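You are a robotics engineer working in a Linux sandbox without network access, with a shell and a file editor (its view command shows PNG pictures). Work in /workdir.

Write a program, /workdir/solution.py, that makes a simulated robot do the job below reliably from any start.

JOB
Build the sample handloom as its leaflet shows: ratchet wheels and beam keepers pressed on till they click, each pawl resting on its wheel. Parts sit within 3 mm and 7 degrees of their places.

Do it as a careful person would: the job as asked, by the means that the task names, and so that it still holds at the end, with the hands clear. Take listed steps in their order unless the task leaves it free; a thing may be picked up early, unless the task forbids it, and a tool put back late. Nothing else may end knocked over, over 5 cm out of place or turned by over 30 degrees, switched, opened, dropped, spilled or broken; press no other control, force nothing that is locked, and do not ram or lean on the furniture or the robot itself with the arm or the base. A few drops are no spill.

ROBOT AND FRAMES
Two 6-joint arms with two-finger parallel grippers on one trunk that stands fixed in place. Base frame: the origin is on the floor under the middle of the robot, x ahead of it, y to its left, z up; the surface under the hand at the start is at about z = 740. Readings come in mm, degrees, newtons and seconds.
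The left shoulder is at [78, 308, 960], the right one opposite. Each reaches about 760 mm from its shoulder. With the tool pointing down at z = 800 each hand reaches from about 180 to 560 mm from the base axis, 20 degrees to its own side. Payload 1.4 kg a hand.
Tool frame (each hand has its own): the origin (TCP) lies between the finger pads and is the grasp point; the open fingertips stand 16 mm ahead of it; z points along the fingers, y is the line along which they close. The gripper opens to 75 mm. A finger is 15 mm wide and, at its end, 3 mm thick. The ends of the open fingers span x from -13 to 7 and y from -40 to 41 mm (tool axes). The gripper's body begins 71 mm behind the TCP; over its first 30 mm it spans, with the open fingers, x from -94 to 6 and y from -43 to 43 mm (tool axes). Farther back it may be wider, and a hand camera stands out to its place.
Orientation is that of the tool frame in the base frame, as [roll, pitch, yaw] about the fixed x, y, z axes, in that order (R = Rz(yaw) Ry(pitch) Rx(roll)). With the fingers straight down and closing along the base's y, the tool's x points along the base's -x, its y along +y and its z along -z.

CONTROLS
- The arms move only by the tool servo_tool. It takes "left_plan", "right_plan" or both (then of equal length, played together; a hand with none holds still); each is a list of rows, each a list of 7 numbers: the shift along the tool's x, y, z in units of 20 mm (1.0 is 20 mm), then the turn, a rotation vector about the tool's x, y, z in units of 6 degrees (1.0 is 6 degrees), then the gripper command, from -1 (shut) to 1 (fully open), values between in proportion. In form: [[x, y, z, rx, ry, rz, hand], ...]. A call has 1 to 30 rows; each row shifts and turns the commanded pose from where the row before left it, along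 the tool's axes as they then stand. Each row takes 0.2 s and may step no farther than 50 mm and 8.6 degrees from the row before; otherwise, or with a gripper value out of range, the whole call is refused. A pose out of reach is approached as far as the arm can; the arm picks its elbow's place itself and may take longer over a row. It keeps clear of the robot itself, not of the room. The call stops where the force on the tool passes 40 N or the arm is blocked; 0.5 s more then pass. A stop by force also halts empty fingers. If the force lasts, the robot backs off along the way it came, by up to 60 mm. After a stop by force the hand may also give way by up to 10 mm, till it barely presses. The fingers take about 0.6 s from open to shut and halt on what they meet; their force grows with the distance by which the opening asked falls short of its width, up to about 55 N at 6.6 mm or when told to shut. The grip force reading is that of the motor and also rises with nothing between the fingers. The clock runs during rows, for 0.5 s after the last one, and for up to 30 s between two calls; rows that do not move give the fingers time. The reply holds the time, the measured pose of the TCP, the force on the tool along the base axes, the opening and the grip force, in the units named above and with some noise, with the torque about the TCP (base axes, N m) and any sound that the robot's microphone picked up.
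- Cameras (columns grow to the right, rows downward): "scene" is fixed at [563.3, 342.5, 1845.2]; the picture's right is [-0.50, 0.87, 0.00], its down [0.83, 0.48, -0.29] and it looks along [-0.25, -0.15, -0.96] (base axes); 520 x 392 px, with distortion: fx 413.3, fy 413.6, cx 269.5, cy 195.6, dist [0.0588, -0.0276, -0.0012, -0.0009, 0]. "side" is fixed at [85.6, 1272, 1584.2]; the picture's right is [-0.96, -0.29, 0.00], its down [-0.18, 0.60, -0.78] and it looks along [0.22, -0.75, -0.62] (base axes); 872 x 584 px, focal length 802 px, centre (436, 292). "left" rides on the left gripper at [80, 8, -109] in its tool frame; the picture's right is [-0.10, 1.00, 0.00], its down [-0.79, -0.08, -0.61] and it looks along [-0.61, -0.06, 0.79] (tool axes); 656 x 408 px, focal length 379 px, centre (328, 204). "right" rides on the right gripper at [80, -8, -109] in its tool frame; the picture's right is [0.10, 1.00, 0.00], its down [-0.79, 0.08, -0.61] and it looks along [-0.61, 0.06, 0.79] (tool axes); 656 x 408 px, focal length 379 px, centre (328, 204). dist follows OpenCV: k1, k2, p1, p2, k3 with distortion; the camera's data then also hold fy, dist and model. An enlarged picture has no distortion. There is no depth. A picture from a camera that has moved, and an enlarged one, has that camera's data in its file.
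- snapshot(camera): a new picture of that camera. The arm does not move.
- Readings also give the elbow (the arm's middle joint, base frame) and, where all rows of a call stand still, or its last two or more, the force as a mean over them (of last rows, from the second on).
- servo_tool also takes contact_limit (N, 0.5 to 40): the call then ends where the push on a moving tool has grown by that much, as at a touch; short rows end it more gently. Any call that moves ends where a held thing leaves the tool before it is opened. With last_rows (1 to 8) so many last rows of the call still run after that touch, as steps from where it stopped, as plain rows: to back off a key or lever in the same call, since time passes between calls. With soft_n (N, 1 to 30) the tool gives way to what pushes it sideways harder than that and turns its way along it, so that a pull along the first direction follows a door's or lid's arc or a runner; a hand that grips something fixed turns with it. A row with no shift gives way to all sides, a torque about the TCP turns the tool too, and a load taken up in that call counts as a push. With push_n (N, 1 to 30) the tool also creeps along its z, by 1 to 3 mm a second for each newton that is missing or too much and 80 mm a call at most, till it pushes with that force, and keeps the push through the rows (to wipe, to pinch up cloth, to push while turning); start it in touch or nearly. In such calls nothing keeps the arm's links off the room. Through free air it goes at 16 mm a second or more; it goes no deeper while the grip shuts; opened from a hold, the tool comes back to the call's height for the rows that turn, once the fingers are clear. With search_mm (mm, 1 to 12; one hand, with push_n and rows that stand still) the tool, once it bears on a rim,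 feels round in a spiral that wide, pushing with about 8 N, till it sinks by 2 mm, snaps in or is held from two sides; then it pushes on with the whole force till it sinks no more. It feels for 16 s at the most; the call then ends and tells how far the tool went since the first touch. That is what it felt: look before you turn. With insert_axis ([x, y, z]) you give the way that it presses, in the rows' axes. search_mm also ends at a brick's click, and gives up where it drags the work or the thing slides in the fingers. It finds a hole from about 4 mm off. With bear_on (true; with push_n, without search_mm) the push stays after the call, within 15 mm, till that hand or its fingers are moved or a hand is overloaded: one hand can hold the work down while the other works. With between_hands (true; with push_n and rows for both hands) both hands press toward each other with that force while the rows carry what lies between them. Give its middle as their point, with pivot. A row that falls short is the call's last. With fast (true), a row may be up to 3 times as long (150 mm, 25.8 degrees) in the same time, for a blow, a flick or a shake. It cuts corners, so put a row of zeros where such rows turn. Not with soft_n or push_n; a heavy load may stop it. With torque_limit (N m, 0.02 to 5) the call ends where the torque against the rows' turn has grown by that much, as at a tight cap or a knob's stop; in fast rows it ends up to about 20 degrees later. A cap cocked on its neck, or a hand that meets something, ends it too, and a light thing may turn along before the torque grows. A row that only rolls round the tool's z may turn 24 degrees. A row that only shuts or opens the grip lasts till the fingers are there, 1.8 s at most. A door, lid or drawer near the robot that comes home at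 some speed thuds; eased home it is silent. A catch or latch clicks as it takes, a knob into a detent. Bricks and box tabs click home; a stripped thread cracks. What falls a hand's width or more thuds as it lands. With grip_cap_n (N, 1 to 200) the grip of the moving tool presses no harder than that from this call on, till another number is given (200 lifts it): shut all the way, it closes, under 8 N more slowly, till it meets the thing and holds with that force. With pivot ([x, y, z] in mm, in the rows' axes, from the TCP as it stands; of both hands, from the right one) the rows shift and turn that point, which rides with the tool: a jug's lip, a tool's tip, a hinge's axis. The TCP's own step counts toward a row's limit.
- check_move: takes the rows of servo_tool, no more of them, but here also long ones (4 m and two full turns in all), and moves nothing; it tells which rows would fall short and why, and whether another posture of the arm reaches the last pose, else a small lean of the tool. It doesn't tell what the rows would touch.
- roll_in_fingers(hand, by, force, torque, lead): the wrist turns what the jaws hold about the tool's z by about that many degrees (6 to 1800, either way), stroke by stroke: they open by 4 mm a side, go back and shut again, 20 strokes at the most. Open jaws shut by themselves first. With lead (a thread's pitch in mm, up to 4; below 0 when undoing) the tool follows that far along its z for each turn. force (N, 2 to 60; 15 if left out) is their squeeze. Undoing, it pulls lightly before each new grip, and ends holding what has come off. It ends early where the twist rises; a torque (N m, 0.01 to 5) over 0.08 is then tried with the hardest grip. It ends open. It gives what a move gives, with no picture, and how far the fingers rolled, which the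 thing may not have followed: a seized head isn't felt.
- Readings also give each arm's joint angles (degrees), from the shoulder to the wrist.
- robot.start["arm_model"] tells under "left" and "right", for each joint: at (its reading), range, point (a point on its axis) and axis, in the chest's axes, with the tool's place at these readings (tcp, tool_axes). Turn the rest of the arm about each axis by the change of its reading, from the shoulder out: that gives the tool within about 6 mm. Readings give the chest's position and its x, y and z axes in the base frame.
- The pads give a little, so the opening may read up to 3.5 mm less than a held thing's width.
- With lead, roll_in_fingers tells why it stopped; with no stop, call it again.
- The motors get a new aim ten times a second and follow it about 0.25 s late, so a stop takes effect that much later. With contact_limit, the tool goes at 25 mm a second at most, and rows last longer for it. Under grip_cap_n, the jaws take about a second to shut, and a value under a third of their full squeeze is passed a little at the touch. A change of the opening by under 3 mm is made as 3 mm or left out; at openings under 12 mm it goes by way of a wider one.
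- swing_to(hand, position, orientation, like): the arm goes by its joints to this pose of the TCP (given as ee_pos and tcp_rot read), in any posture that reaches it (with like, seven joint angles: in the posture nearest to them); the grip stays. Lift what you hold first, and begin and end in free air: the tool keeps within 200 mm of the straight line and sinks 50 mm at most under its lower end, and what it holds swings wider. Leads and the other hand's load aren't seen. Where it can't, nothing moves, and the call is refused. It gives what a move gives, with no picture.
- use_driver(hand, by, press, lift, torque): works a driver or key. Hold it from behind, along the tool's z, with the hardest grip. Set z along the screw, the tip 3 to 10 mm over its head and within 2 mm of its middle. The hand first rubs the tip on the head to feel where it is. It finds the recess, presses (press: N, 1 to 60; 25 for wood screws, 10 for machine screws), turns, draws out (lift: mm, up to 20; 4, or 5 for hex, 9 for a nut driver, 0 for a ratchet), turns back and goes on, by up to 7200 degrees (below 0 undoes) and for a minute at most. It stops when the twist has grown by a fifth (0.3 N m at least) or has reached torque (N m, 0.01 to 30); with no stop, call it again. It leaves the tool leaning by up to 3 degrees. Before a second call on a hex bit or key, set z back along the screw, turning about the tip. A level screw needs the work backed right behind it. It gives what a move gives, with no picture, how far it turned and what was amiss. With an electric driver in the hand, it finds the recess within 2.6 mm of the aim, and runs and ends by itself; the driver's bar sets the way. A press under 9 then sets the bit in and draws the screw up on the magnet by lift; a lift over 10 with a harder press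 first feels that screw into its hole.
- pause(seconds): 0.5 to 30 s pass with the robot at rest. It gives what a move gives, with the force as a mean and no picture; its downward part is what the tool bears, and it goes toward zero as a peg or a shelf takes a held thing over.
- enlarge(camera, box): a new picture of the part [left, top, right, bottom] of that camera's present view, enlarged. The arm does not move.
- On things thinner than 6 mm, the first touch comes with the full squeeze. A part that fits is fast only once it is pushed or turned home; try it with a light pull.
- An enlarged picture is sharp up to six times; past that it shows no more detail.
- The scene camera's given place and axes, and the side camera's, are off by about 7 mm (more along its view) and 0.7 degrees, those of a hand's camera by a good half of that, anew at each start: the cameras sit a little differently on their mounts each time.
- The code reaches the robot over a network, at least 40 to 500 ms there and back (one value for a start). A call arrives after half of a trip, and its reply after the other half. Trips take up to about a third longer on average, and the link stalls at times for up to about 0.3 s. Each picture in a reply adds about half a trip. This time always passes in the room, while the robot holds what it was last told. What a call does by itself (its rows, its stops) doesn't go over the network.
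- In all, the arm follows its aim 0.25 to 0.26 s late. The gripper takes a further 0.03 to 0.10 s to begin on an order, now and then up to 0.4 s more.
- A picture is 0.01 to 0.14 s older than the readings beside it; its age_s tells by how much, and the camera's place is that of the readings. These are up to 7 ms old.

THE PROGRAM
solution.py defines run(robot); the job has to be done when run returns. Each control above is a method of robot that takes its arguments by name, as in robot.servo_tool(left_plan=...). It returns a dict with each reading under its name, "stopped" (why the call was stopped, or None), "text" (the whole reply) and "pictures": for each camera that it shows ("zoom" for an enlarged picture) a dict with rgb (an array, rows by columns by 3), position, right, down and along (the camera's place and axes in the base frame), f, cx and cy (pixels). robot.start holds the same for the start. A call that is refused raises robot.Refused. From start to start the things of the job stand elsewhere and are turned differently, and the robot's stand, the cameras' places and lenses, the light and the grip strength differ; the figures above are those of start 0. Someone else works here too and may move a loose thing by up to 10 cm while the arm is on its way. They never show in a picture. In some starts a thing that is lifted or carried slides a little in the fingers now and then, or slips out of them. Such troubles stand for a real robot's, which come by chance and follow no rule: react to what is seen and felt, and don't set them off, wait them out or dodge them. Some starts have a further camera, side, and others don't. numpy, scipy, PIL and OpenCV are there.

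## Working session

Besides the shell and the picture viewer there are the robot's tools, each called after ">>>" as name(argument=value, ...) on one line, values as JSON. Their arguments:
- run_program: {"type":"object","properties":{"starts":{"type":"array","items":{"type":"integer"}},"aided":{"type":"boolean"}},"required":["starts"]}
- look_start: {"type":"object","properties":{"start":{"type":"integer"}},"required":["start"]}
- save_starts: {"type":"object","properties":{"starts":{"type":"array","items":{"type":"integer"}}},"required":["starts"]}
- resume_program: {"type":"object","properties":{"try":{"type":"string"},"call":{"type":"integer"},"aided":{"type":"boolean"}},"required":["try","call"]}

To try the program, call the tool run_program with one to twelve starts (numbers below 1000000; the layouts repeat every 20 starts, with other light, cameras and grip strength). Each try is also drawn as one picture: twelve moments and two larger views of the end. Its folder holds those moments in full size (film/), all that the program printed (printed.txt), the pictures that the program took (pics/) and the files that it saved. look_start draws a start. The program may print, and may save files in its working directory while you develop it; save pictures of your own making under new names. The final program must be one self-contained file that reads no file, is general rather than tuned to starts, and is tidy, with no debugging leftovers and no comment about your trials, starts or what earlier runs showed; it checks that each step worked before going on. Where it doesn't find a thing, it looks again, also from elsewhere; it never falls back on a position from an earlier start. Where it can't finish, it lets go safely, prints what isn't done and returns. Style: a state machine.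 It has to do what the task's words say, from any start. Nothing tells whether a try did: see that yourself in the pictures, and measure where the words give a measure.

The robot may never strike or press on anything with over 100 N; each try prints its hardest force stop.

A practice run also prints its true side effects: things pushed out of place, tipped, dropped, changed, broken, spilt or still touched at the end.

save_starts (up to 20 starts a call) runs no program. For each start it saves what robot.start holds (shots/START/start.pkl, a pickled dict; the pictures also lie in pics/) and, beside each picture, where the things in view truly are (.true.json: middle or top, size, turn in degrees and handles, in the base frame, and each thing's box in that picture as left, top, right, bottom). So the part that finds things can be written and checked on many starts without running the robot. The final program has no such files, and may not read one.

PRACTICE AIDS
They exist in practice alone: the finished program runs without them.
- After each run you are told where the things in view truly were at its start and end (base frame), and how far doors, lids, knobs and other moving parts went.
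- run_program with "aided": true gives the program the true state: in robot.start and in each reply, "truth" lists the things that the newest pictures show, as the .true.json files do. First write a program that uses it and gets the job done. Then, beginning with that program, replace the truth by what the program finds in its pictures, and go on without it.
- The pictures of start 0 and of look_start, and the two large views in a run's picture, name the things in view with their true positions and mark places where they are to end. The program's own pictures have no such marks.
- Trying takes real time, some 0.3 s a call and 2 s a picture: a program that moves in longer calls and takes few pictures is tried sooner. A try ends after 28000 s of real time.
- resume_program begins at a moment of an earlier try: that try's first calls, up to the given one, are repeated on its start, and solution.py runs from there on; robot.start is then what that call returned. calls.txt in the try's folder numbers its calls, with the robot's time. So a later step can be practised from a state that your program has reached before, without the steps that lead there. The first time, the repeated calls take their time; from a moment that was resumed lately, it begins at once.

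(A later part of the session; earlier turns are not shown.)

```bash
cd /workdir; sed -n 300,472p src/h_build.py
```

```text
    def bear(self, force):
        tool = self.tool(self.anchor(), self.arm.opening)
        self.arm.bear(tool, self.pushes(tool, force))

    def land(self):
        arm, world = self.arm, self.world
        if not world.other(arm).watching:
            world.park(world.other(arm))
        arm.jaws(self.OPENING)
        world.reach(arm, self.tool(self.foothold, self.OPENING) @ pose(-30 * Z))
        world.look(arm, starts=24)
        arm.settle(self.tool(self.foothold + 8 * Z, self.OPENING))
        arm.slide(self.tool(self.foothold - 3 * Z, self.OPENING), step=2.0)

    def step(self, force):
        """Presses with a force, and tells whether the fingers are still where they belong."""
        self.bear(force)
        return self.where()[2] > self.foothold[2] - 14

    def leave(self):
        self.arm.slide(self.arm.aimed @ pose(-Planner.BACK * Z), step=5.0)

    def run(self):
        """Presses ever harder till the part clicks, and tells whether it did."""
        self.land()
        self.arm.clicked = False
        for force in range(3, self.MOST + 1, 2):
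            if not self.step(force) or self.arm.clicked:
                break
        for force in np.arange(force - 6, -6, -6).clip(0):
            self.bear(force)
        self.leave()
        return self.arm.clicked


class Clamp(Press):
    """Presses a wheel home: one fingertip leans on the beam's core, and the other one squeezes the wheel on.

    The beam lies loose, so it is that fingertip's friction that holds it against the push, and its load keeps the
    loom from sliding."""

    OPENING = 62.0

    @staticmethod
    def aim_at(seat):
        return np.array([seat[0, 3], -65, 55.6])

    @staticmethod
    def stances():
        return [turn(Y, lean) @ turn(X, 11) @ turn(Z, yaw) @ DOWN for lean in range(-40, 41, 10) for yaw in (0, 180)]

    def tip(self, opening):
        return TIP + np.sign(self.R[1, 1]) * opening / 2 * Y

    def pushes(self, tool, force):
        inner = self.tip(self.arm.opening)
        return [(apply(tool, inner), -(force + 7) * Z), (apply(tool, inner * (1, -1, 1)), force * self.world.base.T[:3, 1])]

    def anchor(self):
        return np.r_[self.foothold[0], self.where()[1:]]

    def land(self):
        super().land()
        for opening in (54, 47, 42):
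            self.bear(0)
            self.arm.jaws(opening)

    def step(self, force):
        self.bear(force)
        self.arm.jaws(0, squeeze=2 + 0.7 * force)
        return self.arm.opening > 24

    def leave(self):
        """Opened wide, the inner finger would push the beam out of the wheel again."""
        self.arm.jaws(self.arm.opening + 3, squeeze=3)
        super().leave()


def haul(world, goal):
    """Draws the base along the table to about a pose, by one of its ledges."""
    base, kind = world.base, kind_of('base')
    things = [t for t in world.things if t is not base]
    costs = np.array([kind.costs + sum(working(arm, things, T @ kind.tools, kind.openings, Planner.LIFT * Z) for T in (base.T, goal))
                      for arm in world.arms])
    if not np.isfinite(costs.min()):
        raise Setback('there is no way to take hold of the base')
    side, k = np.unravel_index(costs.argmin(), costs.shape)
    arm, tool, opening = world.arms[side], kind.tools[k], kind.openings[k]
    world.reach(arm, base.T @ tool @ pose(-Planner.BACK * Z))
    world.look(arm, starts=24)
    if not arm.seize(base.T @ tool, opening, kind.widths[k]):
        raise Setback('the fingers missed the base')
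    grip, way, pull = inv(arm.tool) @ base.T, unit(goal[:3, 3] - base.T[:3, 3]), 1
    for T in line(arm.tool, goal @ inv(grip), 10.0):
        for pull in range(pull, 11):
            arm.bear(T, [(T[:3, 3], pull * way + 1.5 * Z)])
            if (T[:3, 3] - arm.tool[:3, 3]) @ way < 4:
                break
    arm.relax()
    moved = arm.tool @ grip
    base.T = flat(*moved[:2, 3], base.T[2, 3], heading(moved))
    arm.let_go(opening)
    world.park(arm)
    for holder in world.holders:
        world.refit(holder)


# ---------------------------------------------------------------- the job

class Builder:
    """The state machine: each state does one thing, checks it, and returns the next state or raises a Setback."""

    PATIENCE, HOPELESS, MARGIN, JAMMED = 8, 1000.0, 15 * X, 4.3

    def __init__(self, robot):
        self.world, self.steps = World(robot), leaflet_steps()
        self.place, self.legs, self.holding, self.insertion = None, [], None, None
        self.setbacks, self.misses, self.rested, self.swapped = 0, [], None, False
        self.hauls = self.inspections = 0

    def run(self, state):
        while state:
            try:
                state = state()
            except (Setback, ValueError, self.world.robot.Refused) as setback:
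                print(f'Setback: {setback}.')
                self.setbacks += 1
                state = self.recover if self.setbacks <= self.PATIENCE else self.give_up
                if self.setbacks > self.PATIENCE + 2:
                    break
        undone = [place.kind for place in self.places if not place.done]
        print('Not done: ' + ', '.join(undone) + '.' if undone else 'The loom is built.')

    @property
    def places(self):
        return [place for step in self.steps for place in step]

    @property
    def part(self):
        return self.place.part

    @property
    def held(self):
        """The leg by which the part is in a hand, if it is."""
        if self.holding and self.holding.arm.load:
            self.holding.tool = inv(self.holding.arm.grip)
            return self.holding
        return None

    def planner(self, leeway, manner=Planner):
        world = self.world
        return manner(world.arms, world.things, self.part, self.place, world.base.T, leeway, self.setbacks)

    def confirm(self, fit):
        """A tray or the base may have been moved since it was last seen."""
        for holder in self.world.holders:
            if fit.count[holder] > 100 and fit.support[holder] < 0.25 and self.setbacks < 3:
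                raise Setback(f'the {holder.name} is not where it was')

    def rise(self):
        for arm in self.world.arms:
            self.world.travel(arm, arm.raised)
            self.world.park(arm)
        return self.survey

    def survey(self):
        self.world.survey()
        return self.calibrate

    def calibrate(self):
        for arm in self.world.arms:
            self.world.calibrate(arm)
            self.world.park(arm)
```

```bash
cd /workdir; cat src/d_arm.py; cat src/e_plan.py
```

```text
# ---------------------------------------------------------------- the arms

OPEN = 75.0
TIP = np.array([0, 0, 16.0])
WRIST, LENS = np.array([-44, 0, -166.3]), np.array([80, 0, -109.0])
DOWN = np.diag([-1.0, 1, -1])
UPPER_ARM, FOREARM, WRIST_DROP = np.array([0, 0, 264.0]), np.array([-60, 0, 245.0]), np.array([0, 0, 74.0])
STIFFNESS = np.array([80, 80, 80, 12, 10, 10]) * 1000.0
LOWEST, HIGHEST = np.array([-120, -85, 22, -87, -85, -116]), np.array([120, 115, 170, 87, 85, 116])


def finger_shape(s):
    """In the tool's axes, with the pad on the plane y = 0."""
    def cut(back, thick):
        return [(x, s * y, 15.8 - back) for x in (6.1, -5.5 - 0.84 * back) for y in (0.04 * back - 0.4, thick)]
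    cuts = [cut(0, 2.3), cut(28, 7.0), cut(52, 17.1), cut(72, 25.6)]
    lines = [(cuts[0][0], cuts[0][1]), (cuts[0][1], cuts[1][1]), (cuts[1][1], cuts[2][1]), (cut(8, 0)[2], cuts[2][2])]
    solids = [Solid(a + b, GREY, seen=False) for a, b in ((cuts[0], cuts[1]), (cuts[1], cuts[3]))]
    return Shape(solids + [box((-94, 6), (0, s * 26), (-71, -54), GREY, seen=False)],
                 lines=lines, spacing=1.5, fringe=1.0)


def robot_shape(solids, berth=8.0):
    return Shape(solids, fringe=4.0, berth=berth, spacing=6)


FINGERS = mirrored(finger_shape)
PALM = robot_shape([box((-94, 6), (-43, 43), (-86, -60), ANY)], berth=3.0)
HAND = robot_shape([rod((-44, 0, 0), Z, (-200, -86), 30, ANY), box((-100, -70), (-22, 22), (-125, -86), ANY),
                    box((-14, 75), (-12, 12), (-131, -116), ANY), box((70, 106), (-22, 22), (-140, -103), ANY)], berth=6.0)
LINKS = [robot_shape([rod(ORIGIN, Z, (0, 295), 36, ANY)]),
         robot_shape([rod((-45, 0, 0), Z, (-30, 275), 44, ANY)]),
         robot_shape([box((-35, 35), (-40, 40), (-45, 32), ANY), rod((0, 0, -74), X, (20, 100), 34, ANY)])]
TRUNK = Shape([box((-70, 160), (-440, 440), (810, 860), ANY)], spacing=8, berth=5.0)
SHOULDERS = robot_shape([rod((-15, 0, 0), Z, (860, 1500), 30, ANY)]
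                        + mirrored(lambda s: rod((65, s * 300, 0), Z, (860, 1000), 55, ANY)))


def frames(q):
    """For rows of joint angles: the poses of upper arm, forearm, wrist and tool, from the arm's foot."""
    T = np.tile(np.eye(4), (4, len(q), 1, 1))
    swing = turns(Z, q[:, 0])
    R = [swing @ turns(Y, pitch) for pitch in (q[:, 1], q[:, 1:3].sum(1), q[:, 1:4].sum(1) - 180)]
    T[:, :, :3, :3] = R + [R[2] @ turns(X, q[:, 4]) @ turns(Z, q[:, 5]) @ DOWN]
    T[0, :, :3, 3] = swing @ (20 * X)
    for k, reach in enumerate((R[0] @ UPPER_ARM, R[1] @ FOREARM, -R[2] @ WRIST_DROP - T[3, :, :3, :3] @ WRIST)):
        T[k + 1, :, :3, 3] = T[k, :, :3, 3] + reach
    return T


def angles(T, spare=0.0):
    """Joint angles for a stack of tool poses given from the arm's foot; nan where over spare mm out of reach."""
    wrist = T[:, :3, 3] + T[:, :3, :3] @ WRIST
    swing = np.degrees(np.arctan2(wrist[:, 1], wrist[:, 0]))
    R = turns(Z, -swing) @ T[:, :3, :3] @ DOWN
    pitch, roll, spin = np.arctan2(R[:, 0, 2], R[:, 2, 2]), np.arcsin(-R[:, 1, 2].clip(-1, 1)), np.arctan2(*R[:, 1, :2].T)
    out = np.hypot(wrist[:, 0], wrist[:, 1]) - 20 + WRIST_DROP[2] * np.sin(pitch)
    up = wrist[:, 2] + WRIST_DROP[2] * np.cos(pitch)
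    a, b, span = UPPER_ARM[2], np.linalg.norm(FOREARM), np.hypot(out, up)
    cosine = np.clip((span ** 2 - a * a - b * b) / (2 * a * b), -1, 0.992 if spare else 1)
    bend = np.where(span < a + b + spare, np.arccos(cosine), np.nan)
    shoulder = np.arctan2(out, up) - np.arctan2(b * np.sin(bend), a + b * np.cos(bend))
    elbow = bend + math.atan2(-FOREARM[0], FOREARM[2])
    return np.column_stack([swing, np.degrees([shoulder, elbow, pitch + math.pi - shoulder - elbow, roll, spin]).T])


def strain(q):
    """Grows as joints near their stops; inf beyond them."""
    room = np.nan_to_num(np.minimum(q - LOWEST, HIGHEST - q), nan=-1)
    return np.where(room.min(-1) > 0, (np.maximum(1 - room / 22, 0) ** 2).sum(-1) * 4, np.inf)


def hand_pieces(tools, opening):
    """The two fingers, the palm and the rest of a hand, each with its poses for a stack of tool poses."""
    half = tools[:, :3, 1] * np.reshape(opening, (-1, 1)) / 2
    return [(FINGERS[0], shifted(tools, -half)), (FINGERS[1], shifted(tools, half)), (PALM, tools), (HAND, tools)]


def camera_pose(picture):
    u, _, vt = np.linalg.svd(np.array([picture['right'], picture['down'], picture['along']]).T)
    return pose(picture['position'], u @ vt)


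class Arm:
    """One arm. All poses are true ones: the readings are put right by what its camera has seen."""

    # Sigmas of the joints' offsets in degrees, and of the foot's shift in mm and its lean in degrees.
    DOUBT = np.array([1.5, 1.5, 1.5, 3, 3, 3, 10, 10, 6, 0.4, 0.4])

    def __init__(self, robot, name):
        self.robot, self.name, self.side = robot, name, 1 if name == 'left' else -1
        self.nominal, self.parked = pose((60, self.side * 300, 960)), np.array([self.side * 95.0, -15, 105, 60, 0, 0])
        self.forget()
        self.load, self.grip, self.flush, self.width = None, None, None, 0.0
        self.asked, self.squeeze = OPEN, 200
        self.clicked = self.watching = False
        self.read(robot.start)
        self.aim = self.q
        self.mount = self.nominal_mount = inv(self.tool) @ camera_pose(robot.start['pictures'][name])

    def forget(self):
        self.errors, self.spread = np.zeros(11), np.diag(self.DOUBT ** 2)
        self.sightings, self.local = [], np.eye(4)

    def read(self, reply):
        self.reply = reply
        R = Rotation.from_euler('xyz', reply[self.name + '_tcp_rot'], degrees=True).as_matrix()
        self.q = angles((inv(self.nominal) @ pose(reply[self.name + '_ee_pos'], R))[None], np.inf)[0]
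        self.opening = reply[self.name + '_opening']
        self.force = np.array(reply[self.name + '_contact_force'])
        heard = str(reply.get('heard'))
        self.clicked = (self.clicked or 'snap' in heard or 'click' in heard) and 'pop' not in heard
        self.carry()

    def carry(self):
        if self.load:
            self.load.T = self.tool @ self.grip

    def foot(self, errors):
        return self.nominal @ pose(errors[6:9], rot(np.radians([errors[9], errors[10], 0])))

    def links(self, q):
        return self.local @ self.foot(self.errors) @ frames(np.atleast_2d(q) + self.errors[:6])

    def joints(self, T, spare=0.0):
        """The readings at which the tool stands at a pose, or at each of a stack of poses."""
        q = angles((inv(self.local @ self.foot(self.errors)) @ T).reshape(-1, 4, 4), spare) - self.errors[:6]
        return q.reshape(T.shape[:-2] + (6,))

    @property
    def tool(self):
        return self.links(self.q)[3, 0]

    @property
    def aimed(self):
        return self.links(self.aim)[3, 0]

    @property
    def raised(self):
        """The readings with the hand drawn up from where it is."""
        return np.r_[self.q[0], self.parked[1:5], self.q[5]]

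    def pieces(self, q, opening):
        """The arm's shapes, each with its poses for the rows of q: the hand's first, the upper arm last."""
        links = self.links(q)
        return hand_pieces(links[3], opening) + list(zip(LINKS, links))[::-1]

    def body(self, q=None, opening=None):
        pieces = self.pieces(self.q if q is None else q, self.opening if opening is None else opening)
        return [Thing(self.name + ' arm', shape, T[0]) for shape, T in pieces]

    def camera(self, q, errors):
        return self.foot(errors) @ frames(q[None] + errors[:6])[3, 0] @ self.mount

    def camera_doubt(self):
        """A root of the covariance of where the camera is, as a twist about the TCP."""
        here, pivot = inv(self.camera(self.q, self.errors)), self.tool[:3, 3]
        J = np.array([untwist(self.camera(self.q, self.errors + 0.1 * e) @ here, pivot) * 10 for e in np.eye(11)]).T
        return np.linalg.cholesky(J @ self.spread @ J.T + np.diag(np.r_[[1.5] * 3, [0.005] * 3] ** 2))

    @property
    def unfamiliar(self):
        """Whether the arm stands free in a posture unlike those that its errors were found in."""
        return all(np.abs(q - self.q).max() > 22 for q, *_ in self.sightings) and apart(self.tool, self.aimed)[0] < 4

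    def learn(self, seen, covariance):
        """Takes in one more true pose of the camera, and solves for the arm's errors anew."""
        noise = covariance + np.diag(np.r_[[0.8] * 3, [0.003] * 3] ** 2)
        self.sightings.append((self.q, seen, self.tool[:3, 3], np.linalg.inv(np.linalg.cholesky(noise))))

        def misses(errors):
            return np.concatenate([weight @ untwist(T @ inv(self.camera(q, errors)), pivot)
                                   for q, T, pivot, weight in self.sightings] + [errors / self.DOUBT])
        best = least_squares(misses, self.errors, loss='soft_l1', f_scale=2.0, max_nfev=20)
        self.errors, self.spread = best.x, np.linalg.inv(best.jac.T @ best.jac)

    def play(self, qs, pressing=False):
        """Runs through rows of joint angles. An arm that presses on something may well be blocked by it."""
        poses = frames(np.vstack([self.aim, qs]))[3]
        steps = np.linalg.inv(poses[:-1]) @ poses[1:]
        rows = np.column_stack([steps[:, :3, 3] / 20, np.degrees(rotvec(steps)) / 6,
                                np.full(len(steps), 2 * self.asked / OPEN - 1)])
        for first in range(0, len(rows), 30):
            plan = {self.name + '_plan': rows[first:first + 30].tolist()}
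            self.read(self.robot.servo_tool(**plan, grip_cap_n=self.squeeze))
            if self.reply['stopped']:
                self.aim = self.q
                if pressing and 'blocked' in self.reply['stopped']:
                    return
                raise Setback(f'the {self.name} arm was stopped: {self.reply["stopped"]}')
        self.aim = qs[-1]

    def towards(self, T):
        """The readings for a pose or a stack of poses, or for as near to them as the stretched arm gets."""
        q = self.joints(T, 15.0)
        if not np.isfinite(q).all():
            raise Setback('the way is out of reach')
        return q

    def slide(self, goal, step=12.0):
        """Moves the aim straight to goal; against something that holds it, the tool stays behind and presses."""
        self.play(self.towards(line(self.aimed, goal, step)))

    def settle(self, goal, within=1.0, tries=4):
        """In free air: goes straight to goal, and trims away what the joints' friction leaves."""
        self.slide(goal)
        for _ in range(tries):
            distance, turned = apart(self.tool, goal)
            if distance < within and turned < 0.5 * within:
                break
            self.aim = self.towards(between(goal, self.tool, 0.7))
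            self.slide(goal)

    def levers(self, point, q):
        """How a point that rides with the tool moves, in mm for a radian of each joint."""
        tools = self.links(np.vstack([q, q + np.eye(6)]))[3]
        return np.degrees(apply(tools[1:], apply(inv(tools[0]), [point]))[:, 0] - point)

    def compliance(self, point):
        """How far such a point gives way, in mm for each newton."""
        levers = self.levers(point, self.q)
        return levers.T / STIFFNESS @ levers

    def strained(self, tool, pushes):
        """The aim with which the soft joints, held at the pose tool, push with some forces, each at its point."""
        q = self.towards(tool)
        return q + sum(np.degrees(self.levers(point, q) @ force / STIFFNESS) for point, force in pushes)

    def bear(self, tool, pushes):
        goal = np.clip(self.strained(tool, pushes), LOWEST, HIGHEST)
        distance, turned = apart(self.aimed, self.links(goal)[3, 0])
        rows = max(distance / 4, turned / 2, np.abs(goal - self.aim).max() / 2.5)
        self.play(np.linspace(self.aim, goal, 2 + int(rows))[1:], pressing=True)

    def jaws(self, opening, squeeze=200):
        self.asked, self.squeeze = float(np.clip(opening, 0, OPEN)), squeeze
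        self.play(np.tile(self.aim, (3 if squeeze == 200 else 6, 1)))

    def relax(self):
        """Takes the aim back to where the tool is, and forgets a load that is no longer between the fingers."""
        self.bear(self.tool, [])
        self.jaws(self.asked, self.squeeze)
        if self.opening < self.width - 4:
            self.load = None

    def seize(self, goal, opening, width):
        """Brings the fingers to a pose and shuts them. Tells whether they met something of that width."""
        self.jaws(opening)
        self.settle(goal @ pose(-18 * Z), 1.5)
        self.settle(goal)
        self.jaws(0)
        return -5 < self.opening - width < 2.5

    def take(self, part, grip):
        self.load, self.grip, self.flush, self.width, part.holder = part, grip, grip, self.opening, None

    @property
    def burden(self):
        """The newtons that draw the tool down from its aim."""
        return (self.aimed[2, 3] - self.tool[2, 3]) / self.compliance(self.tool[:3, 3])[2, 2]

    def set_down(self, most):
        """Lowers the load by up to so many mm, till it rests on something. In the first 12, the joints' friction turns round."""
        self.slide(shifted(self.aimed, -12 * Z), step=4.0)
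        lag = self.tool[2, 3] - self.aimed[2, 3]
        for _ in np.arange(12, most, 4.0):
            self.slide(shifted(self.aimed, -4 * Z))
            if self.tool[2, 3] - self.aimed[2, 3] > lag + 5.5:
                break
        self.slide(shifted(self.tool, -2 * Z), step=5.0)

    def let_go(self, opening):
        """Opens the fingers and draws them back."""
        self.load = None
        self.jaws(opening)
        self.slide(self.aimed @ pose(-45 * Z), step=8.0)
# ---------------------------------------------------------------- planning

class Setback(Exception):
    """A step did not work out; the text says how."""


def sunk(shape, points):
    """For each set of points in a shape's frame: how far the nearest lies outside it, if that is near."""
    outside = np.maximum(shape.low - points, points - shape.high).max(-1)
    least = np.maximum(outside.min(1), Obstacles.NEAR)
    i, j = np.nonzero(outside < Obstacles.NEAR)
    if len(i):
        np.minimum.at(least, i, shape.depth(points[i, j]))
    return least


def gaps(shape, other, poses):
    """The room between two shapes, for each pose of the first in the frame of the other."""
    return np.minimum(sunk(other, apply(poses, shape.probes)), sunk(shape, apply(np.linalg.inv(poses), other.probes)))


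class Obstacles:
    """Things that stand still while something moves."""

    NEAR = 32.0

    def __init__(self, things):
        self.shapes = [t.shape for t in things]
        self.into = np.array([inv(t.T) for t in things])
        self.middles = np.array([apply(t.T, t.shape.middle) for t in things])
        self.lows, self.highs, self.reaches, self.berths = (
            np.array([getattr(s, a) for s in self.shapes]) for a in ('low', 'high', 'reach', 'berth'))

    def room(self, pieces, most=16.0):
        """For each row of the pieces' poses: the least room, less the berths, and at most most."""
        room = np.full(len(pieces[0][1]), most)
        for shape, poses in pieces:
            corners = apply(poses, list(itertools.product(*zip(shape.low, shape.high))))
            local = apply(self.into, corners.reshape(-1, 3)).reshape(len(self.shapes), -1, 8, 3)
            theirs = apply(np.linalg.inv(poses), self.middles)
            far = np.maximum(np.maximum(self.lows[:, None] - local.max(2), local.min(2) - self.highs[:, None]).max(-1),
                             (np.maximum(shape.low - theirs, theirs - shape.high).max(-1) - self.reaches).T)
            berths = self.berths + shape.berth
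            for k in np.argsort(far.min(1)):
                rows = np.flatnonzero(far[k] - berths[k] < np.where(room > -3, room, -np.inf))
                if len(rows):
                    room[rows] = np.minimum(room[rows], gaps(shape, self.shapes[k], self.into[k] @ poses[rows]) - berths[k])
        return room


class Mover:
    """An arm with its opening and its load, among obstacles. The robot itself guards its trunk by the readings."""

    GUARDED = Obstacles([Thing('trunk', TRUNK, pose())])

    def __init__(self, arm, things, opening, load=None, grip=None):
        self.arm, self.opening, self.load, self.grip = arm, opening, load, grip
        self.obstacles = Obstacles([t for t in things if t is not load])

    @classmethod
    def guard(cls, arm, qs, opening, most=16.0):
        return cls.GUARDED.room(hand_pieces(arm.nominal @ frames(np.asarray(qs))[3], opening), most + 3) - 3

    def room(self, qs, most=16.0):
        pieces = self.arm.pieces(qs, self.opening)
        loaded = [(self.load.shape, pieces[2][1] @ self.grip)] if self.load else []
        room = np.minimum(self.obstacles.room(pieces[:-2] + loaded, most), self.guard(self.arm, qs, self.opening, most))
        return np.minimum(room, self.obstacles.room([(s, T @ pose(90 * Z)) for s, T in pieces[-2:-1]], most))

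    def steps(self, a, b, step, degrees):
        """Rows from a to b by the joints, without a."""
        fine = np.linspace(a, b, 9)
        tools = frames(fine)[3]
        way = np.linalg.norm(np.diff(tools[:, :3, 3], axis=0), axis=1).max()
        turned = max(angle(A.T @ B) for A, B in zip(tools[:-1, :3, :3], tools[1:, :3, :3]))
        return np.linspace(a, b, 1 + max(1, math.ceil(8 * max(way / step, turned / degrees))))[1:]

    def route(self, start, goal, margin):
        """Corners of a way between two sets of joint angles that leaves a margin in mm, if one is found."""
        ends = self.room([start, goal])

        def free(a, b):
            qs = self.steps(a, b, 1.5 * margin + 2, 5)
            away = np.minimum(*(np.abs(qs - end).max(1) + 2 * room for end, room in zip((start, goal), ends)))
            needed = np.minimum(away / 2 - 1.5, margin)
            return all((self.room(qs[part], margin + 0.5) > needed[part]).all()
                       for part in (slice(len(qs) // 2, None, 5), slice(None)))

        if free(start, goal):
            return [start, goal]
        rng, trees = np.random.default_rng(1), ([[start]], [[goal]])
        for turn_number in range(250):
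            grown, other = trees[turn_number % 2], trees[1 - turn_number % 2]
            branch = grown[rng.integers(len(grown)) if turn_number > 12 else 0]
            q = branch[-1] + rng.uniform(0, 0.5) * (other[0][0] - branch[-1]) + rng.normal(size=6) * min(2 + turn_number / 3, 20)
            q = q + rng.uniform(0, 1) * np.array([0, -26, -6, 14, 0, 0])
            if turn_number < 4:
                q = self.arm.joints(shifted(self.arm.links(branch[-1])[3, 0], (120, 60)[turn_number // 2] * Z))
            q = np.clip(np.where(np.isfinite(q), q, branch[-1]), LOWEST, HIGHEST)
            if self.room([q])[0] > 0.7 * margin and free(branch[-1], q):
                grown.append(branch + [q])
                nearest = min(other, key=lambda b: np.abs(b[-1] - q).sum())
                if free(q, nearest[-1]):
                    corners = grown[-1] + nearest[::-1]
                    return self.straightened(corners if corners[0] is start else corners[::-1], free)
        return None

    @staticmethod
    def straightened(corners, free):
        kept, at = corners[:1], 0
        while at < len(corners) - 1:
            at = next(k for k in range(len(corners) - 1, at, -1) if k == at + 1 or free(corners[at], corners[k]))
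            kept.append(corners[at])
        return kept

    def rows(self, start, goal):
        corners = self.route(start, goal, 11.0) or self.route(start, goal, 5.0)
        if not corners:
            raise Setback('there is no free way for the arm')
        pace = (30, 6) if self.load else (42, 7.5)
        return np.vstack([self.steps(a, b, *pace) for a, b in zip(corners, corners[1:])])
```

```bash
cd /workdir; cat src/g_world.py
```

```text
# ---------------------------------------------------------------- what is where

class World:
    """The arms and the things as far as they are known, and the ways of looking at them."""

    def __init__(self, robot):
        self.robot = robot
        self.arms = [Arm(robot, name) for name in ('left', 'right')]
        self.trunk = Thing('trunk', TRUNK, pose())
        self.things = [Thing('table', SHAPES['table'], flat(0, 0, TABLE)), self.trunk, Thing('shoulders', SHOULDERS, pose())]
        self.overhead, self.built, self.anchors = None, {}, {}
        self.tinges = {camera: [] for camera in ('scene', 'left', 'right')}

    def named(self, name):
        return [t for t in self.things if t.name == name]

    @property
    def base(self):
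        return self.named('base')[0]

    @property
    def holders(self):
        return [t for t in self.things if t.name in FLOORS]

    def riders(self, holder):
        return [holder] + [t for t in self.things if t.holder is holder]

    def other(self, arm):
        return next(a for a in self.arms if a is not arm)

    def nearest(self, point):
        return min(self.arms, key=lambda arm: np.linalg.norm(arm.nominal[:3, 3] - point))

    def holder_under(self, part):
        """The tray or base that a part lies on, if any."""
        return next((t for t in self.holders
                     if (np.abs(apply(inv(t.T) @ part.T, part.shape.middle) - t.shape.middle)
                         < (t.shape.high - t.shape.low) / 2)[:2].all()), None)

    def build_in(self, part, seat):
        self.built[part], part.T, part.holder = seat, self.base.T @ seat, self.base

    def bodies(self):
        return [t for arm in self.arms for t in arm.body()]

    def mover(self, arm, opening=None):
        things = self.things + self.other(arm).body()
        return Mover(arm, things, max(arm.opening, arm.asked) if opening is None else opening, arm.load, arm.grip)

    def travel(self, arm, q):
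        arm.watching = False
        arm.play(self.mover(arm).rows(arm.aim, q))
        if apart(arm.tool, arm.aimed)[0] > 12:
            arm.aim = arm.q

    def reach(self, arm, tool):
        """Takes the tool from anywhere to a pose in free air."""
        arm.local = np.eye(4)
        q = arm.joints(tool)
        if not np.isfinite(strain(q)):
            raise Setback('out of reach')
        self.travel(arm, q)

    def park(self, arm):
        arm.local = np.eye(4)
        if np.abs(arm.aim - arm.parked).max() > 1:
            self.travel(arm, arm.parked)

    def view(self, camera, picture, T):
        return View(picture, T, np.median(self.tinges[camera] or [(0, 0)], axis=0))

    def balance(self, camera, picture, T):
        """Learns about a camera's tinge by how a picture shows the trays."""
        view = View(picture, T)
        pixels = view.size * np.random.default_rng(0).random((1, 3000, 2))
        tan = cast(view.eye, view.rays(pixels[0]), self.things + self.bodies())[1] == TAN
        if tan.sum() > 30:
            self.tinges[camera].append(np.median(chroma(view.sample(pixels)[0, tan]), axis=0) - PALETTE[TAN, :2])

    def zoomed(self, camera, T, point=None, size=None):
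        """A view from a camera at T: all of it, or the part that is size mm high round a point."""
        whole = View(self.robot.start['pictures'][camera], T)
        middle, extent = whole.size / 2, whole.size
        if point is not None:
            middle, depth = whole.project(point)
            extent = whole.size * np.clip(size * whole.f / depth / whole.size[1], 1 / 6, 1)
        corner = np.clip(middle - extent / 2, 0, whole.size - extent)
        reply = self.robot.enlarge(camera=camera, box=np.r_[corner, corner + extent].round().astype(int).tolist())
        return self.view(camera, reply['pictures']['zoom'], T)

    def sliding(self, holder, shift, degrees):
        return Freedom(self.riders(holder), apply(holder.T, holder.shape.middle), (shift, shift, 0), (0, 0, degrees))

    def unseen(self, things):
        """All that may hide some things from above."""
        return [t for t in self.things if t not in things] + self.bodies()

    def overviews(self):
        """Views of the table: from above with the arms out of the way, and then from each hand high up.

        As long as the tinge of the camera above is not known, a warm and a cold one are tried, too."""
        for arm in self.arms:
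            self.park(arm)
        view = self.zoomed('scene', self.overhead)
        yield view
        for tinge in () if self.tinges['scene'] else ((-0.18, -0.37), (0.18, 0.37)):
            yield View(view.picture, view.T, tinge)
        for arm, swing in itertools.product(self.arms, (30, -15)):
            self.travel(arm, np.r_[arm.side * swing, arm.parked[1:]])
            view = self.zoomed(arm.name, arm.tool @ arm.mount)
            view.screens = arm.body()[:3]
            self.park(arm)
            yield view

    def put(self, holder, T):
        for thing in self.riders(holder)[1:]:
            thing.T = T @ inv(holder.T) @ thing.T
        holder.T = T

    def try_at(self, view, holder, T):
        """Fits a big thing, with what it holds, from about the pose T. Tells how well it shows, and its pose."""
        things, before = self.riders(holder), holder.T
        self.put(holder, T)
        freedoms = [Freedom(things, T[:3, 3], (8, 8, 0), (0, 0, 2)), Freedom(things, T[:3, 3], (0, 0, 6), (1.2, 1.2, 0))]
        fit = Fit([view], things, self.things + self.bodies(), freedoms, 24)
        count, found = sum(fit.count.values()), flat(*holder.T[:2, 3], T[2, 3], heading(holder.T))
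        self.put(holder, before)
        return fit.share(things) * count / (count + 20), found

    def seek(self, view, holder, centre, span, yaws):
        """The best of the poses that a big thing's colours suggest in a view, with its merit. In doubt, it tries more."""
        things, level, best = self.riders(holder), TABLE - holder.shape.low[2], (0.0, holder.T)
        group, known = [(t.shape, inv(holder.T) @ t.T) for t in things], self.unseen(things)
        taken = [apply(t.T, t.shape.middle) for t in self.holders if t is not holder]
        rough = [T for _, T in hunt(view, group, known, (*centre, level), span, 8, yaws, 24)
                 if all(np.linalg.norm((apply(T, holder.shape.middle) - point)[:2]) > 200 for point in taken)]
        for guesses, count in ((rough[:4], 1), (rough[:10], 3)):
            for guess in guesses if best[0] < 0.73 else ():
                near = hunt(view, group, known, guess[:3, 3], (60, 60), 4, heading(guess) + np.arange(-8, 9, 2), count)
                best = max([best] + [self.try_at(view, holder, T) for _, T in near], key=lambda option: option[0])
        return best

    def locate(self, holder, centre, span, yaws):
        """Looks for a tray, the base or the leaflet up to span from centre, in one view after another."""
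        best = 0.0, holder.T
        for view in self.overviews():
            best = max(best, self.seek(view, holder, centre, span, yaws), key=lambda option: option[0])
            if best[0] > 0.6:
                break
        if best[0] < 0.45:
            raise Setback(f'the {holder.name} is not to be seen')
        self.put(holder, best[1])

    def survey(self):
        """Finds the big things, and the true pose of the camera above with them. The most telling come first."""
        del self.things[3:]
        self.overhead = camera_pose(self.robot.start['pictures']['scene'])
        for name, yaws in (('fittings tray', range(0, 360, 8)), ('frame tray', range(0, 360, 8)),
                           ('base', range(0, 180, 8)), ('leaflet', range(-48, 49, 8))):
            holder = Thing(name, SHAPES[name], pose())
            self.things += [holder] + [Thing(kind, SHAPES[kind], T, holder) for kind, T in PACKING.get(name, [])]
            self.locate(holder, (520, 250), (350, 750), yaws)
            self.balance('scene', self.zoomed('scene', self.overhead).picture, self.overhead)
        views = [self.zoomed('scene', self.overhead)]
        views += [self.zoomed('scene', self.overhead, apply(t.T, t.shape.middle), 380) for t in self.holders]
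        big, middle = self.holders + self.named('leaflet'), self.base.T[:3, 3]
        freedoms = [Freedom(views + self.things[3:], middle, (12, 12, 0), (0, 0, 0.7)),
                    Freedom(views, middle, (0, 0, 10), (0.7, 0.7, 0))]
        fit = Fit(views, big + [self.trunk], self.things + self.bodies(), freedoms + [self.sliding(t, 4, 1) for t in big], 64)
        self.overhead, self.anchors = views[0].T, {t: t.T for t in self.holders}
        for holder in (t for t in self.holders if fit.support[t] < 0.55):
            self.refit(holder)

    def refit(self, holder):
        """Looks from above where a tray or the base stands now."""
        for again in (False, True):
            if again:
                self.locate(holder, holder.T[:2, 3], (250, 250), heading(holder.T) + np.arange(-64, 65, 8))
            view = self.zoomed('scene', self.overhead, apply(holder.T, holder.shape.middle), 420)
            fit = Fit([view], self.riders(holder), self.things + self.bodies(), [self.sliding(holder, 5, 1.5)], 48)
            self.anchors[holder] = holder.T
            if fit.support[holder] > 0.6:
                break

    def vantage(self, arm, point, bearing, slope, distance):
        """The tool pose from which the hand's camera sees a point past the fingers; bearing is from the arm's foot."""
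        x, y = point[:2] - arm.nominal[:2, 3]
        R = turn(Z, math.degrees(math.atan2(y, x)) + bearing) @ turn(Y, slope - 69) @ DOWN
        return pose(point - R @ (distance * turn(Y, -21) @ Z + arm.mount[:3, 3]), R)

    @staticmethod
    def find_mount(arm, pictures):
        """Finds where the camera sits on the hand by the fingers in some of its pictures."""
        fingers, nominal = [Thing('finger', shape, T[0]) for shape, T in hand_pieces(pose()[None], arm.opening)[:3]], arm.nominal_mount
        for spread in (1, 2):
            views = [View(picture, nominal) for picture in pictures]
            freedom = Freedom(views, nominal[:3, 3], spread * np.array((2.7, 2.7, 7)), 0.25, nominal[:3, :3])
            if min(Fit(views, fingers[:2], fingers, [freedom], 64 * spread ** 2).support.values()) > 0.65:
                arm.mount = views[0].T
                return

    def calibrate(self, arm):
        """Finds an arm's errors by how its camera sees the things from several postures, each unlike those before."""
        tray = self.named('frame tray' if arm.side > 0 else 'fittings tray')[0]
        near, far, pictures, postures = apply(tray.T, tray.shape.middle), self.base.T[:3, 3], [], []
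        stands = itertools.product((0, 40, -40, 75, -75), (55, 72, 42), (0.5, 0.0, 1.0), (400, 480))
        shots = np.array([self.vantage(arm, near + share * (far - near), bearing, slope, distance)
                          for bearing, slope, share, distance in stands])
        arm.forget()
        while len(arm.sightings) < 6 and len(pictures) < 10:
            qs = arm.joints(shots)
            qs = qs[strain(qs) < 3]
            lower = arm.joints(shifted(arm.links(qs)[3], (20, 0, -45)))
            qs = qs[self.mover(arm).room(np.where(np.isfinite(lower), lower, qs)) > 15]
            if not len(qs):
                break
            postures.append(max(qs, key=lambda q: min([40, *(np.abs(q - other).max() for other in postures)])))
            self.travel(arm, postures[-1])
            pictures.append(self.robot.snapshot(camera=arm.name)['pictures'][arm.name])
            self.find_mount(arm, pictures)
            self.balance(arm.name, pictures[-1], arm.tool @ arm.mount)
            view = self.view(arm.name, pictures[-1], arm.tool @ arm.mount)
            riding = self.riding(arm, view)
            seen = self.holders + [t for t in self.things if t.name.endswith(('side', 'beam'))]
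            fit = Fit([view], seen, self.things + riding.members[1:] + self.other(arm).body(), [riding], 100, 150)
            if fit.share(seen) > 0.5:
                arm.learn(view.T, riding.basis @ fit.spread @ riding.basis.T)
        if len(arm.sightings) < 3 or arm.mount is arm.nominal_mount:
            raise Setback(f'the {arm.name} camera does not show the things')

    @staticmethod
    def riding(arm, view):
        """The freedom of a hand's camera, with all that rides with it."""
        freedom = Freedom([view] + arm.body()[:3] + ([arm.load] if arm.load else []), arm.tool[:3, 3], 1, 1)
        freedom.basis = arm.camera_doubt()
        return freedom.since(arm.camera(arm.q, arm.errors))

    def watch(self, arm, point, things, eye, slopes=(12, 25, 38, 52, 68), nearest=250, margin=23.0, avoiding=()):
        """Brings a free hand to where its camera shows some things round a point, from another side than an eye."""
        arm.local, arm.watching, options = np.eye(4), False, []
        screens, sight = self.things + self.other(arm).body(), unit(point - eye)
        stands = itertools.product(range(-100, 101, 20), slopes, np.arange(nearest, 680, 78))
        qs = arm.joints(np.array([self.vantage(arm, point, *stand) for stand in stands]))
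        qs = qs[strain(qs) < 2]
        rooms = Mover(arm, [*screens, *avoiding], OPEN).room(qs, 24.0) if len(qs) else []
        points = [apply(t.T, t.shape.points) for t in things]
        points = [p[np.argsort(np.linalg.norm(p - point, axis=1))[:360:8]] for p in points]
        for q, room in ((q, room) for q, room in zip(qs, rooms) if room > margin):
            lens = (arm.links(q)[3, 0] @ arm.mount)[:3, 3]
            seen = [(cast(lens, p - lens, screens, lambda t: t.shape.fringe)[0] > 0.997).mean() + 0.02 for p in points]
            across = np.linalg.norm(np.cross(unit(point - lens), sight))
            cost = 1 + strain(q) + np.abs(q - arm.aim).max() / 200 + (24 - room) / 10
            options.append((seen[0] * np.mean(seen[1:] or 1) * across / cost, q))
        if options:
            self.travel(arm, max(options, key=lambda option: option[0])[1])
            arm.watching = True
            if arm.asked < OPEN:
                arm.jaws(OPEN)

    def show(self, point, thing, eye=None):
        """Has one hand watch a thing round a point, with the other one parked. Tells which, if either can."""
        for arm in (self.nearest(point), self.other(self.nearest(point))):
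            self.park(self.other(arm))
            self.watch(arm, point, [thing], self.overhead[:3, 3] if eye is None else eye, (35, 45, 55, 68),
                       max(250, 2.8 * thing.shape.reach), 12.0)
            if arm.watching:
                return arm
        return None

    def play(self, rock):
        """Puts the built parts back in their seats, and tells their freedoms in them.

        The sides are taken to lean by rock degrees towards the base's y, and what rests on them to go along."""
        axes, freedoms = self.base.T[:3, :3], []
        rocking = [t for t in self.built if not t.name.endswith(('side', 'post', 'heddle'))]
        for part, seat in self.built.items():
            if part.name.endswith('side'):
                seat = pose(seat[:3, 3], turn(X, -rock) @ seat[:3, :3])
            part.T = self.base.T @ shifted(seat, (part in rocking) * math.radians(rock) * (seat[2, 3] + 14) * Y)
            freedoms.append(Freedom([part], part.T[:3, 3], *PLAY[part.name.split()[-1]], axes))
        return freedoms + [Freedom(rocking, self.base.T[:3, 3], (0, 1.5, 0), 0, axes)]

    @staticmethod
    def slipping(arm, slack):
        """Puts a hand's load flush with the pads, and tells its freedom to slide on them by about slack mm."""
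        tool, slipped = arm.tool, untwist(arm.grip @ inv(arm.flush), np.zeros(3)) * (1, 0, 1, 0, 1, 0)
        arm.load.T = tool @ twist(slipped, np.zeros(3)) @ arm.flush
        along_x, _, along_z = slack + 0.012 * np.ptp(apply(arm.grip, arm.load.shape.corners), axis=0)
        return Freedom([arm.load], tool[:3, 3], (along_x, 0.4, along_z), (0.5, 2 * slack, 0.5), tool[:3, :3])

    def look(self, arm, parts=(), freedoms=(), starts=12, close=None, slack=1.5, rock=0.0):
        """Fits the trays, the loom, the hand's load and some more parts to a picture from the hand.

        The part close is also looked at from above, and by the other hand if that is watching."""
        picture, other = self.robot.snapshot(camera=arm.name)['pictures'][arm.name], self.other(arm)
        views = [self.view(arm.name, picture, arm.tool @ arm.mount)]
        riding, steady = self.riding(arm, views[0]), [*self.holders, *self.built]
        placing = [riding] + [self.sliding(t, 1.5, 0.4).since(self.anchors[t]) for t in self.holders]
        if close:
            field = apply(close.T, close.shape.middle), close.shape.reach + 170
            views.append(self.zoomed('scene', self.overhead, *field))
            if other.watching:
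                views.append(self.zoomed(other.name, other.tool @ other.mount, *field))
                placing.append(self.riding(other, views[-1]))
        freedoms = [*placing, *freedoms, *self.play(rock)] + ([self.slipping(arm, slack)] if arm.load else [])
        parts = list(dict.fromkeys(filter(None, [*parts, *steady, arm.load])))
        scene = self.things + riding.members[1:4] + arm.body()[3:] + other.body()
        fit = Fit(views, parts, scene, freedoms, starts, 160)
        seen = sum(fit.count[t] for t in steady)
        if fit.share(steady) < 0.58 and seen > 30:
            for freedom in placing:
                freedom.basis = 3 * freedom.basis
            fit = Fit(views, parts, scene, freedoms, 64, 160)
        if close:
            self.anchors.update({t: t.T for t in self.holders if fit.shares(t, 50).get(views[1], 0) > 0.6})
        elif fit.share(steady) > 0.65 and seen > 120 and arm.unfamiliar:
            arm.learn(views[0].T, riding.basis @ fit.spread[:6, :6] @ riding.basis.T)
        for seeing, view in zip((arm, other), views[::2]):
            seeing.local = view.T @ inv(seeing.camera(seeing.q, seeing.errors))
        if arm.load:
            arm.grip = inv(arm.tool) @ arm.load.T
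        return fit


class Search:
    """Finds a part anew that is not where it was thought to be."""

    TILE, LIKELY, ENOUGH, SURE = 240.0, 0.45, 0.57, 0.72

    def __init__(self, world, part, misses):
        """misses holds the points at which it was found before, to no avail. A long part may have pushed others aside."""
        self.world, self.part, self.shape, self.misses = world, part, part.shape, misses
        self.known, self.last = [t for t in world.things if t is not part], part.T
        self.middle, self.long = np.r_[apply(part.T, self.shape.middle)[:2], TABLE + 15], self.shape.reach > 50
        fixed = [*world.things[:3], *world.holders, *world.built, *world.named(part.name)]
        self.bearing, self.firm = Obstacles(self.known), Obstacles([t for t in self.known if t in fixed or not self.long])
        self.ups = np.array([(T @ alike)[2, :3] for T in rests_of(part.name) for alike in kind_of(part.name).alike])
        self.packed = [t.T @ T for t in world.holders for kind, T in PACKING.get(t.name, []) if kind == part.name]

    def doubt(self, point):
        """Grows for each miss at a point, and far from the trays, the base and where the part was last."""
        far = min(np.linalg.norm(point - self.middle), *(t.shape.depth(apply(inv(t.T), [point]))[0] for t in self.world.holders))
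        return 0.08 * sum(np.linalg.norm(point - miss) < 12 for miss in self.misses) + max(far - 50, 0) / 400

    def from_above(self, point, size):
        for arm in self.world.arms:
            self.world.park(arm)
        view = self.world.zoomed('scene', self.world.overhead, point, size)
        view.screens = self.world.bodies()
        return view

    def from_hand(self, point, size, eye=None):
        arm = self.world.show(point, Thing(self.part.name, self.shape, pose(point - self.shape.middle)), eye)
        if not arm:
            return None
        self.world.look(arm, starts=24)
        view = self.world.zoomed(arm.name, arm.tool @ arm.mount, point, size)
        view.screens = arm.body()[:3]
        return view

    def guesses(self, seeing, centre):
        """The likeliest poses at which the part lies round centre, with their scores."""
        view = seeing(centre, self.TILE + 2.2 * self.shape.reach)
        if not view:
            return
        clues = Clues(view, self.known, self.shape, centre, 0.55 * self.TILE)
        for R in attitudes(self.part.name, False):
            chart = clues.chart(R)
            ray, height = clues.ray(chart), -((self.shape.corners - self.shape.middle) @ R[2]).min()
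            point = view.eye + ray * (min(cast(view.eye, ray[None], self.known)[0][0], 2000) + height / min(ray[2], -0.1))
            if np.linalg.norm(point - centre) < self.TILE:
                yield chart.max() - self.doubt(point), pose(point - R @ self.shape.middle, R)

    def candidates(self, views, point):
        """Some poses round a point, unlike each other, that agree with the views."""
        shape, span = self.shape, 21 + self.shape.reach / 8
        clues = [Clues(view, self.known, shape, point, 1.5 * span) for view in views]
        grid = point + span * np.array(list(itertools.product(np.linspace(-1, 1, 19), repeat=3)))
        grid = grid[grid[:, 2] > TABLE + 3]
        cells, Rs, found, poses = [c.cells(grid) for c in clues], attitudes(self.part.name, True), [], []
        for R in Rs[np.argsort([-clues[0].chart(R).max() for R in Rs])[:400]]:
            scores = sum(c.chart(R)[where] for c, where in zip(clues, cells))
            found.append((scores.max(), pose(grid[scores.argmax()] - R @ shape.middle, R)))
        for _, T in sorted(found, key=lambda option: -option[0]):
            if len(poses) < 10 and all(shape.depth(apply(inv(T) @ other, shape.corners)).max() > 3 for other in poses):
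                poses.append(T)
        return poses

    def freedom(self):
        half = (self.shape.high - self.shape.low) / 2
        return Freedom([self.part], apply(self.part.T, self.shape.middle), 2.5, 180 / np.sqrt(half @ half - half ** 2), self.part.T[:3, :3])

    def polish(self, views, T, jolt=0.0):
        """Fits the part to the views, from about the pose T. Tells how well it fits and rests on things, and its pose."""
        part, cameras = self.part, [view.T for view in views]
        part.T = T
        self.freedom().move(jolt * np.ones(6))
        fit = Fit(views, [part], self.world.things, [self.freedom()] + [Freedom([v], v.eye, 0.8, 0) for v in views[1:]], 16, 140)
        shares = [marks.agreement for marks in fit.marks if len(marks.trust) > 8]
        for view, camera in zip(views, cameras):
            view.T = camera
        packed = any(apart(T, part.T)[0] < 4 for T in self.packed)
        gap, room = (0 if packed else things.room([(self.shape, part.T[None])], 30.0)[0] for things in (self.bearing, self.firm))
        resting = 0.02 * np.sign((self.ups @ part.T[2, :3]).max() - 0.98) - max((gap - 2) / 25, (-room - 2) / 10, 0)
        return sum(shares) / max(len(shares), 2) + resting, part.T

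    def evidence(self, views, T):
        """How many more of the part's edge points find an edge than do not, with the part at a pose."""
        self.part.T, cameras = T, [view.T for view in views]
        fit = Fit(views, [self.part], self.world.things, [Freedom([v], v.eye, 0.5, 0) for v in views], 4, 2000)
        for view, camera in zip(views, cameras):
            view.T = camera
        return (2 * fit.support[self.part] - 1) * fit.count[self.part]

    def right_way_round(self, views, T):
        """Only its ends, a groove or a notch tell some poses of a long part from each other. Tells the best, with its score."""
        flips, length = (pose(), pose(2 * self.shape.middle[2] * Z) @ spun(Y, 180)), np.argmax(self.shape.high - self.shape.low)
        twins = [spun(Z, degrees) @ flip for degrees in range(0, 360, 90) for flip in flips]
        slides = [pose(mm * np.eye(3)[length]) for mm in range(-18, 19, 6)]
        for changes in (slides, twins, slides):
            options = [self.polish(views, T @ change) for change in changes]
            least = max(score for score, _ in options) - 0.2
            options = [self.polish(views, T) for score, T in options if score > least]
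            score, T = max(options, key=lambda option: self.evidence(views, option[1]))
        return score, T @ flips[int(self.part.name == 'heddle' and T[2, 2] < 0)]

    def identify(self, views, guess):
        """The best of the poses round a guess, with its score."""
        packed = [T for T in self.packed if apart(T, guess)[0] < 30]
        options = [self.polish(views, T) for T in [guess, *packed, *self.candidates(views, apply(guess, self.shape.middle))]]
        rng = np.random.default_rng(0)
        for k in range(18):
            options.sort(key=lambda option: -option[0])
            options.append(self.polish(views, options[k % 3][1], rng.normal(size=6) * (k > 2)))
        score, T = max(options, key=lambda option: option[0])
        if self.long:
            score, T = self.right_way_round(views, T)
        return score - self.doubt(apply(T, self.shape.middle)), T

    def examine(self, guess):
        """Looks at a place from above, and with a hand from two sides. A long part may bridge things, and so lie higher."""
        if self.long:
            poses = line(guess, shifted(guess, 120 * unit(self.world.overhead[:3, 3] - guess[:3, 3])), 4.0)
            guess = poses[np.argmax(self.bearing.room([(self.shape, poses)]) > -2)]
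        point, size, self.part.T = apply(guess, self.shape.middle), 2 * self.shape.reach + 80, guess
        views = [self.from_above(point, size)]
        for _ in range(2):
            views += filter(None, [self.from_hand(point, size, views[-1].eye)])
        return self.identify(views, guess) if len(views) > 1 else (0.0, guess)

    def run(self):
        """Looks round where the part was last, then all over the table, and at last with the hands. Tells whether it found it."""
        world, across = self.world, unit(np.cross(self.world.overhead[:3, 0], Z))
        tiles = [self.middle + self.TILE * (i * across + j * np.cross(across, Z)) for i in range(-5, 6) for j in range(-5, 6)]
        tiles = sorted((p for p in tiles if p[0] > 80 and np.linalg.norm(p - world.nearest(p).nominal[:3, 3]) < 720),
                       key=lambda p: np.linalg.norm(p - self.middle))
        best, tried = (0.0, self.last), []
        guesses = [(np.inf, self.last)] if self.last[2, 3] < TABLE + 130 else []
        for seeing, centres in ((self.from_above, tiles[:1]), (self.from_above, tiles[1:]), (self.from_hand, tiles[:9])):
            guesses += [guess for centre in centres for guess in self.guesses(seeing, centre)]
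            enough = len(tried) + (3 if len(centres) == 1 else 4)
            for score, T in sorted(guesses, key=lambda guess: -guess[0]):
                point = apply(T, self.shape.middle)
                fresh = all(np.linalg.norm(point - other) > 20 for other in tried)
                if fresh and score >= self.LIKELY and len(tried) < enough and best[0] < self.SURE:
                    tried.append(point)
                    best = max(best, self.examine(T), key=lambda option: option[0])
            if best[0] > self.SURE:
                break
        self.part.T = best[1] if best[0] > self.ENOUGH else self.last
        return best[0] > self.ENOUGH
```

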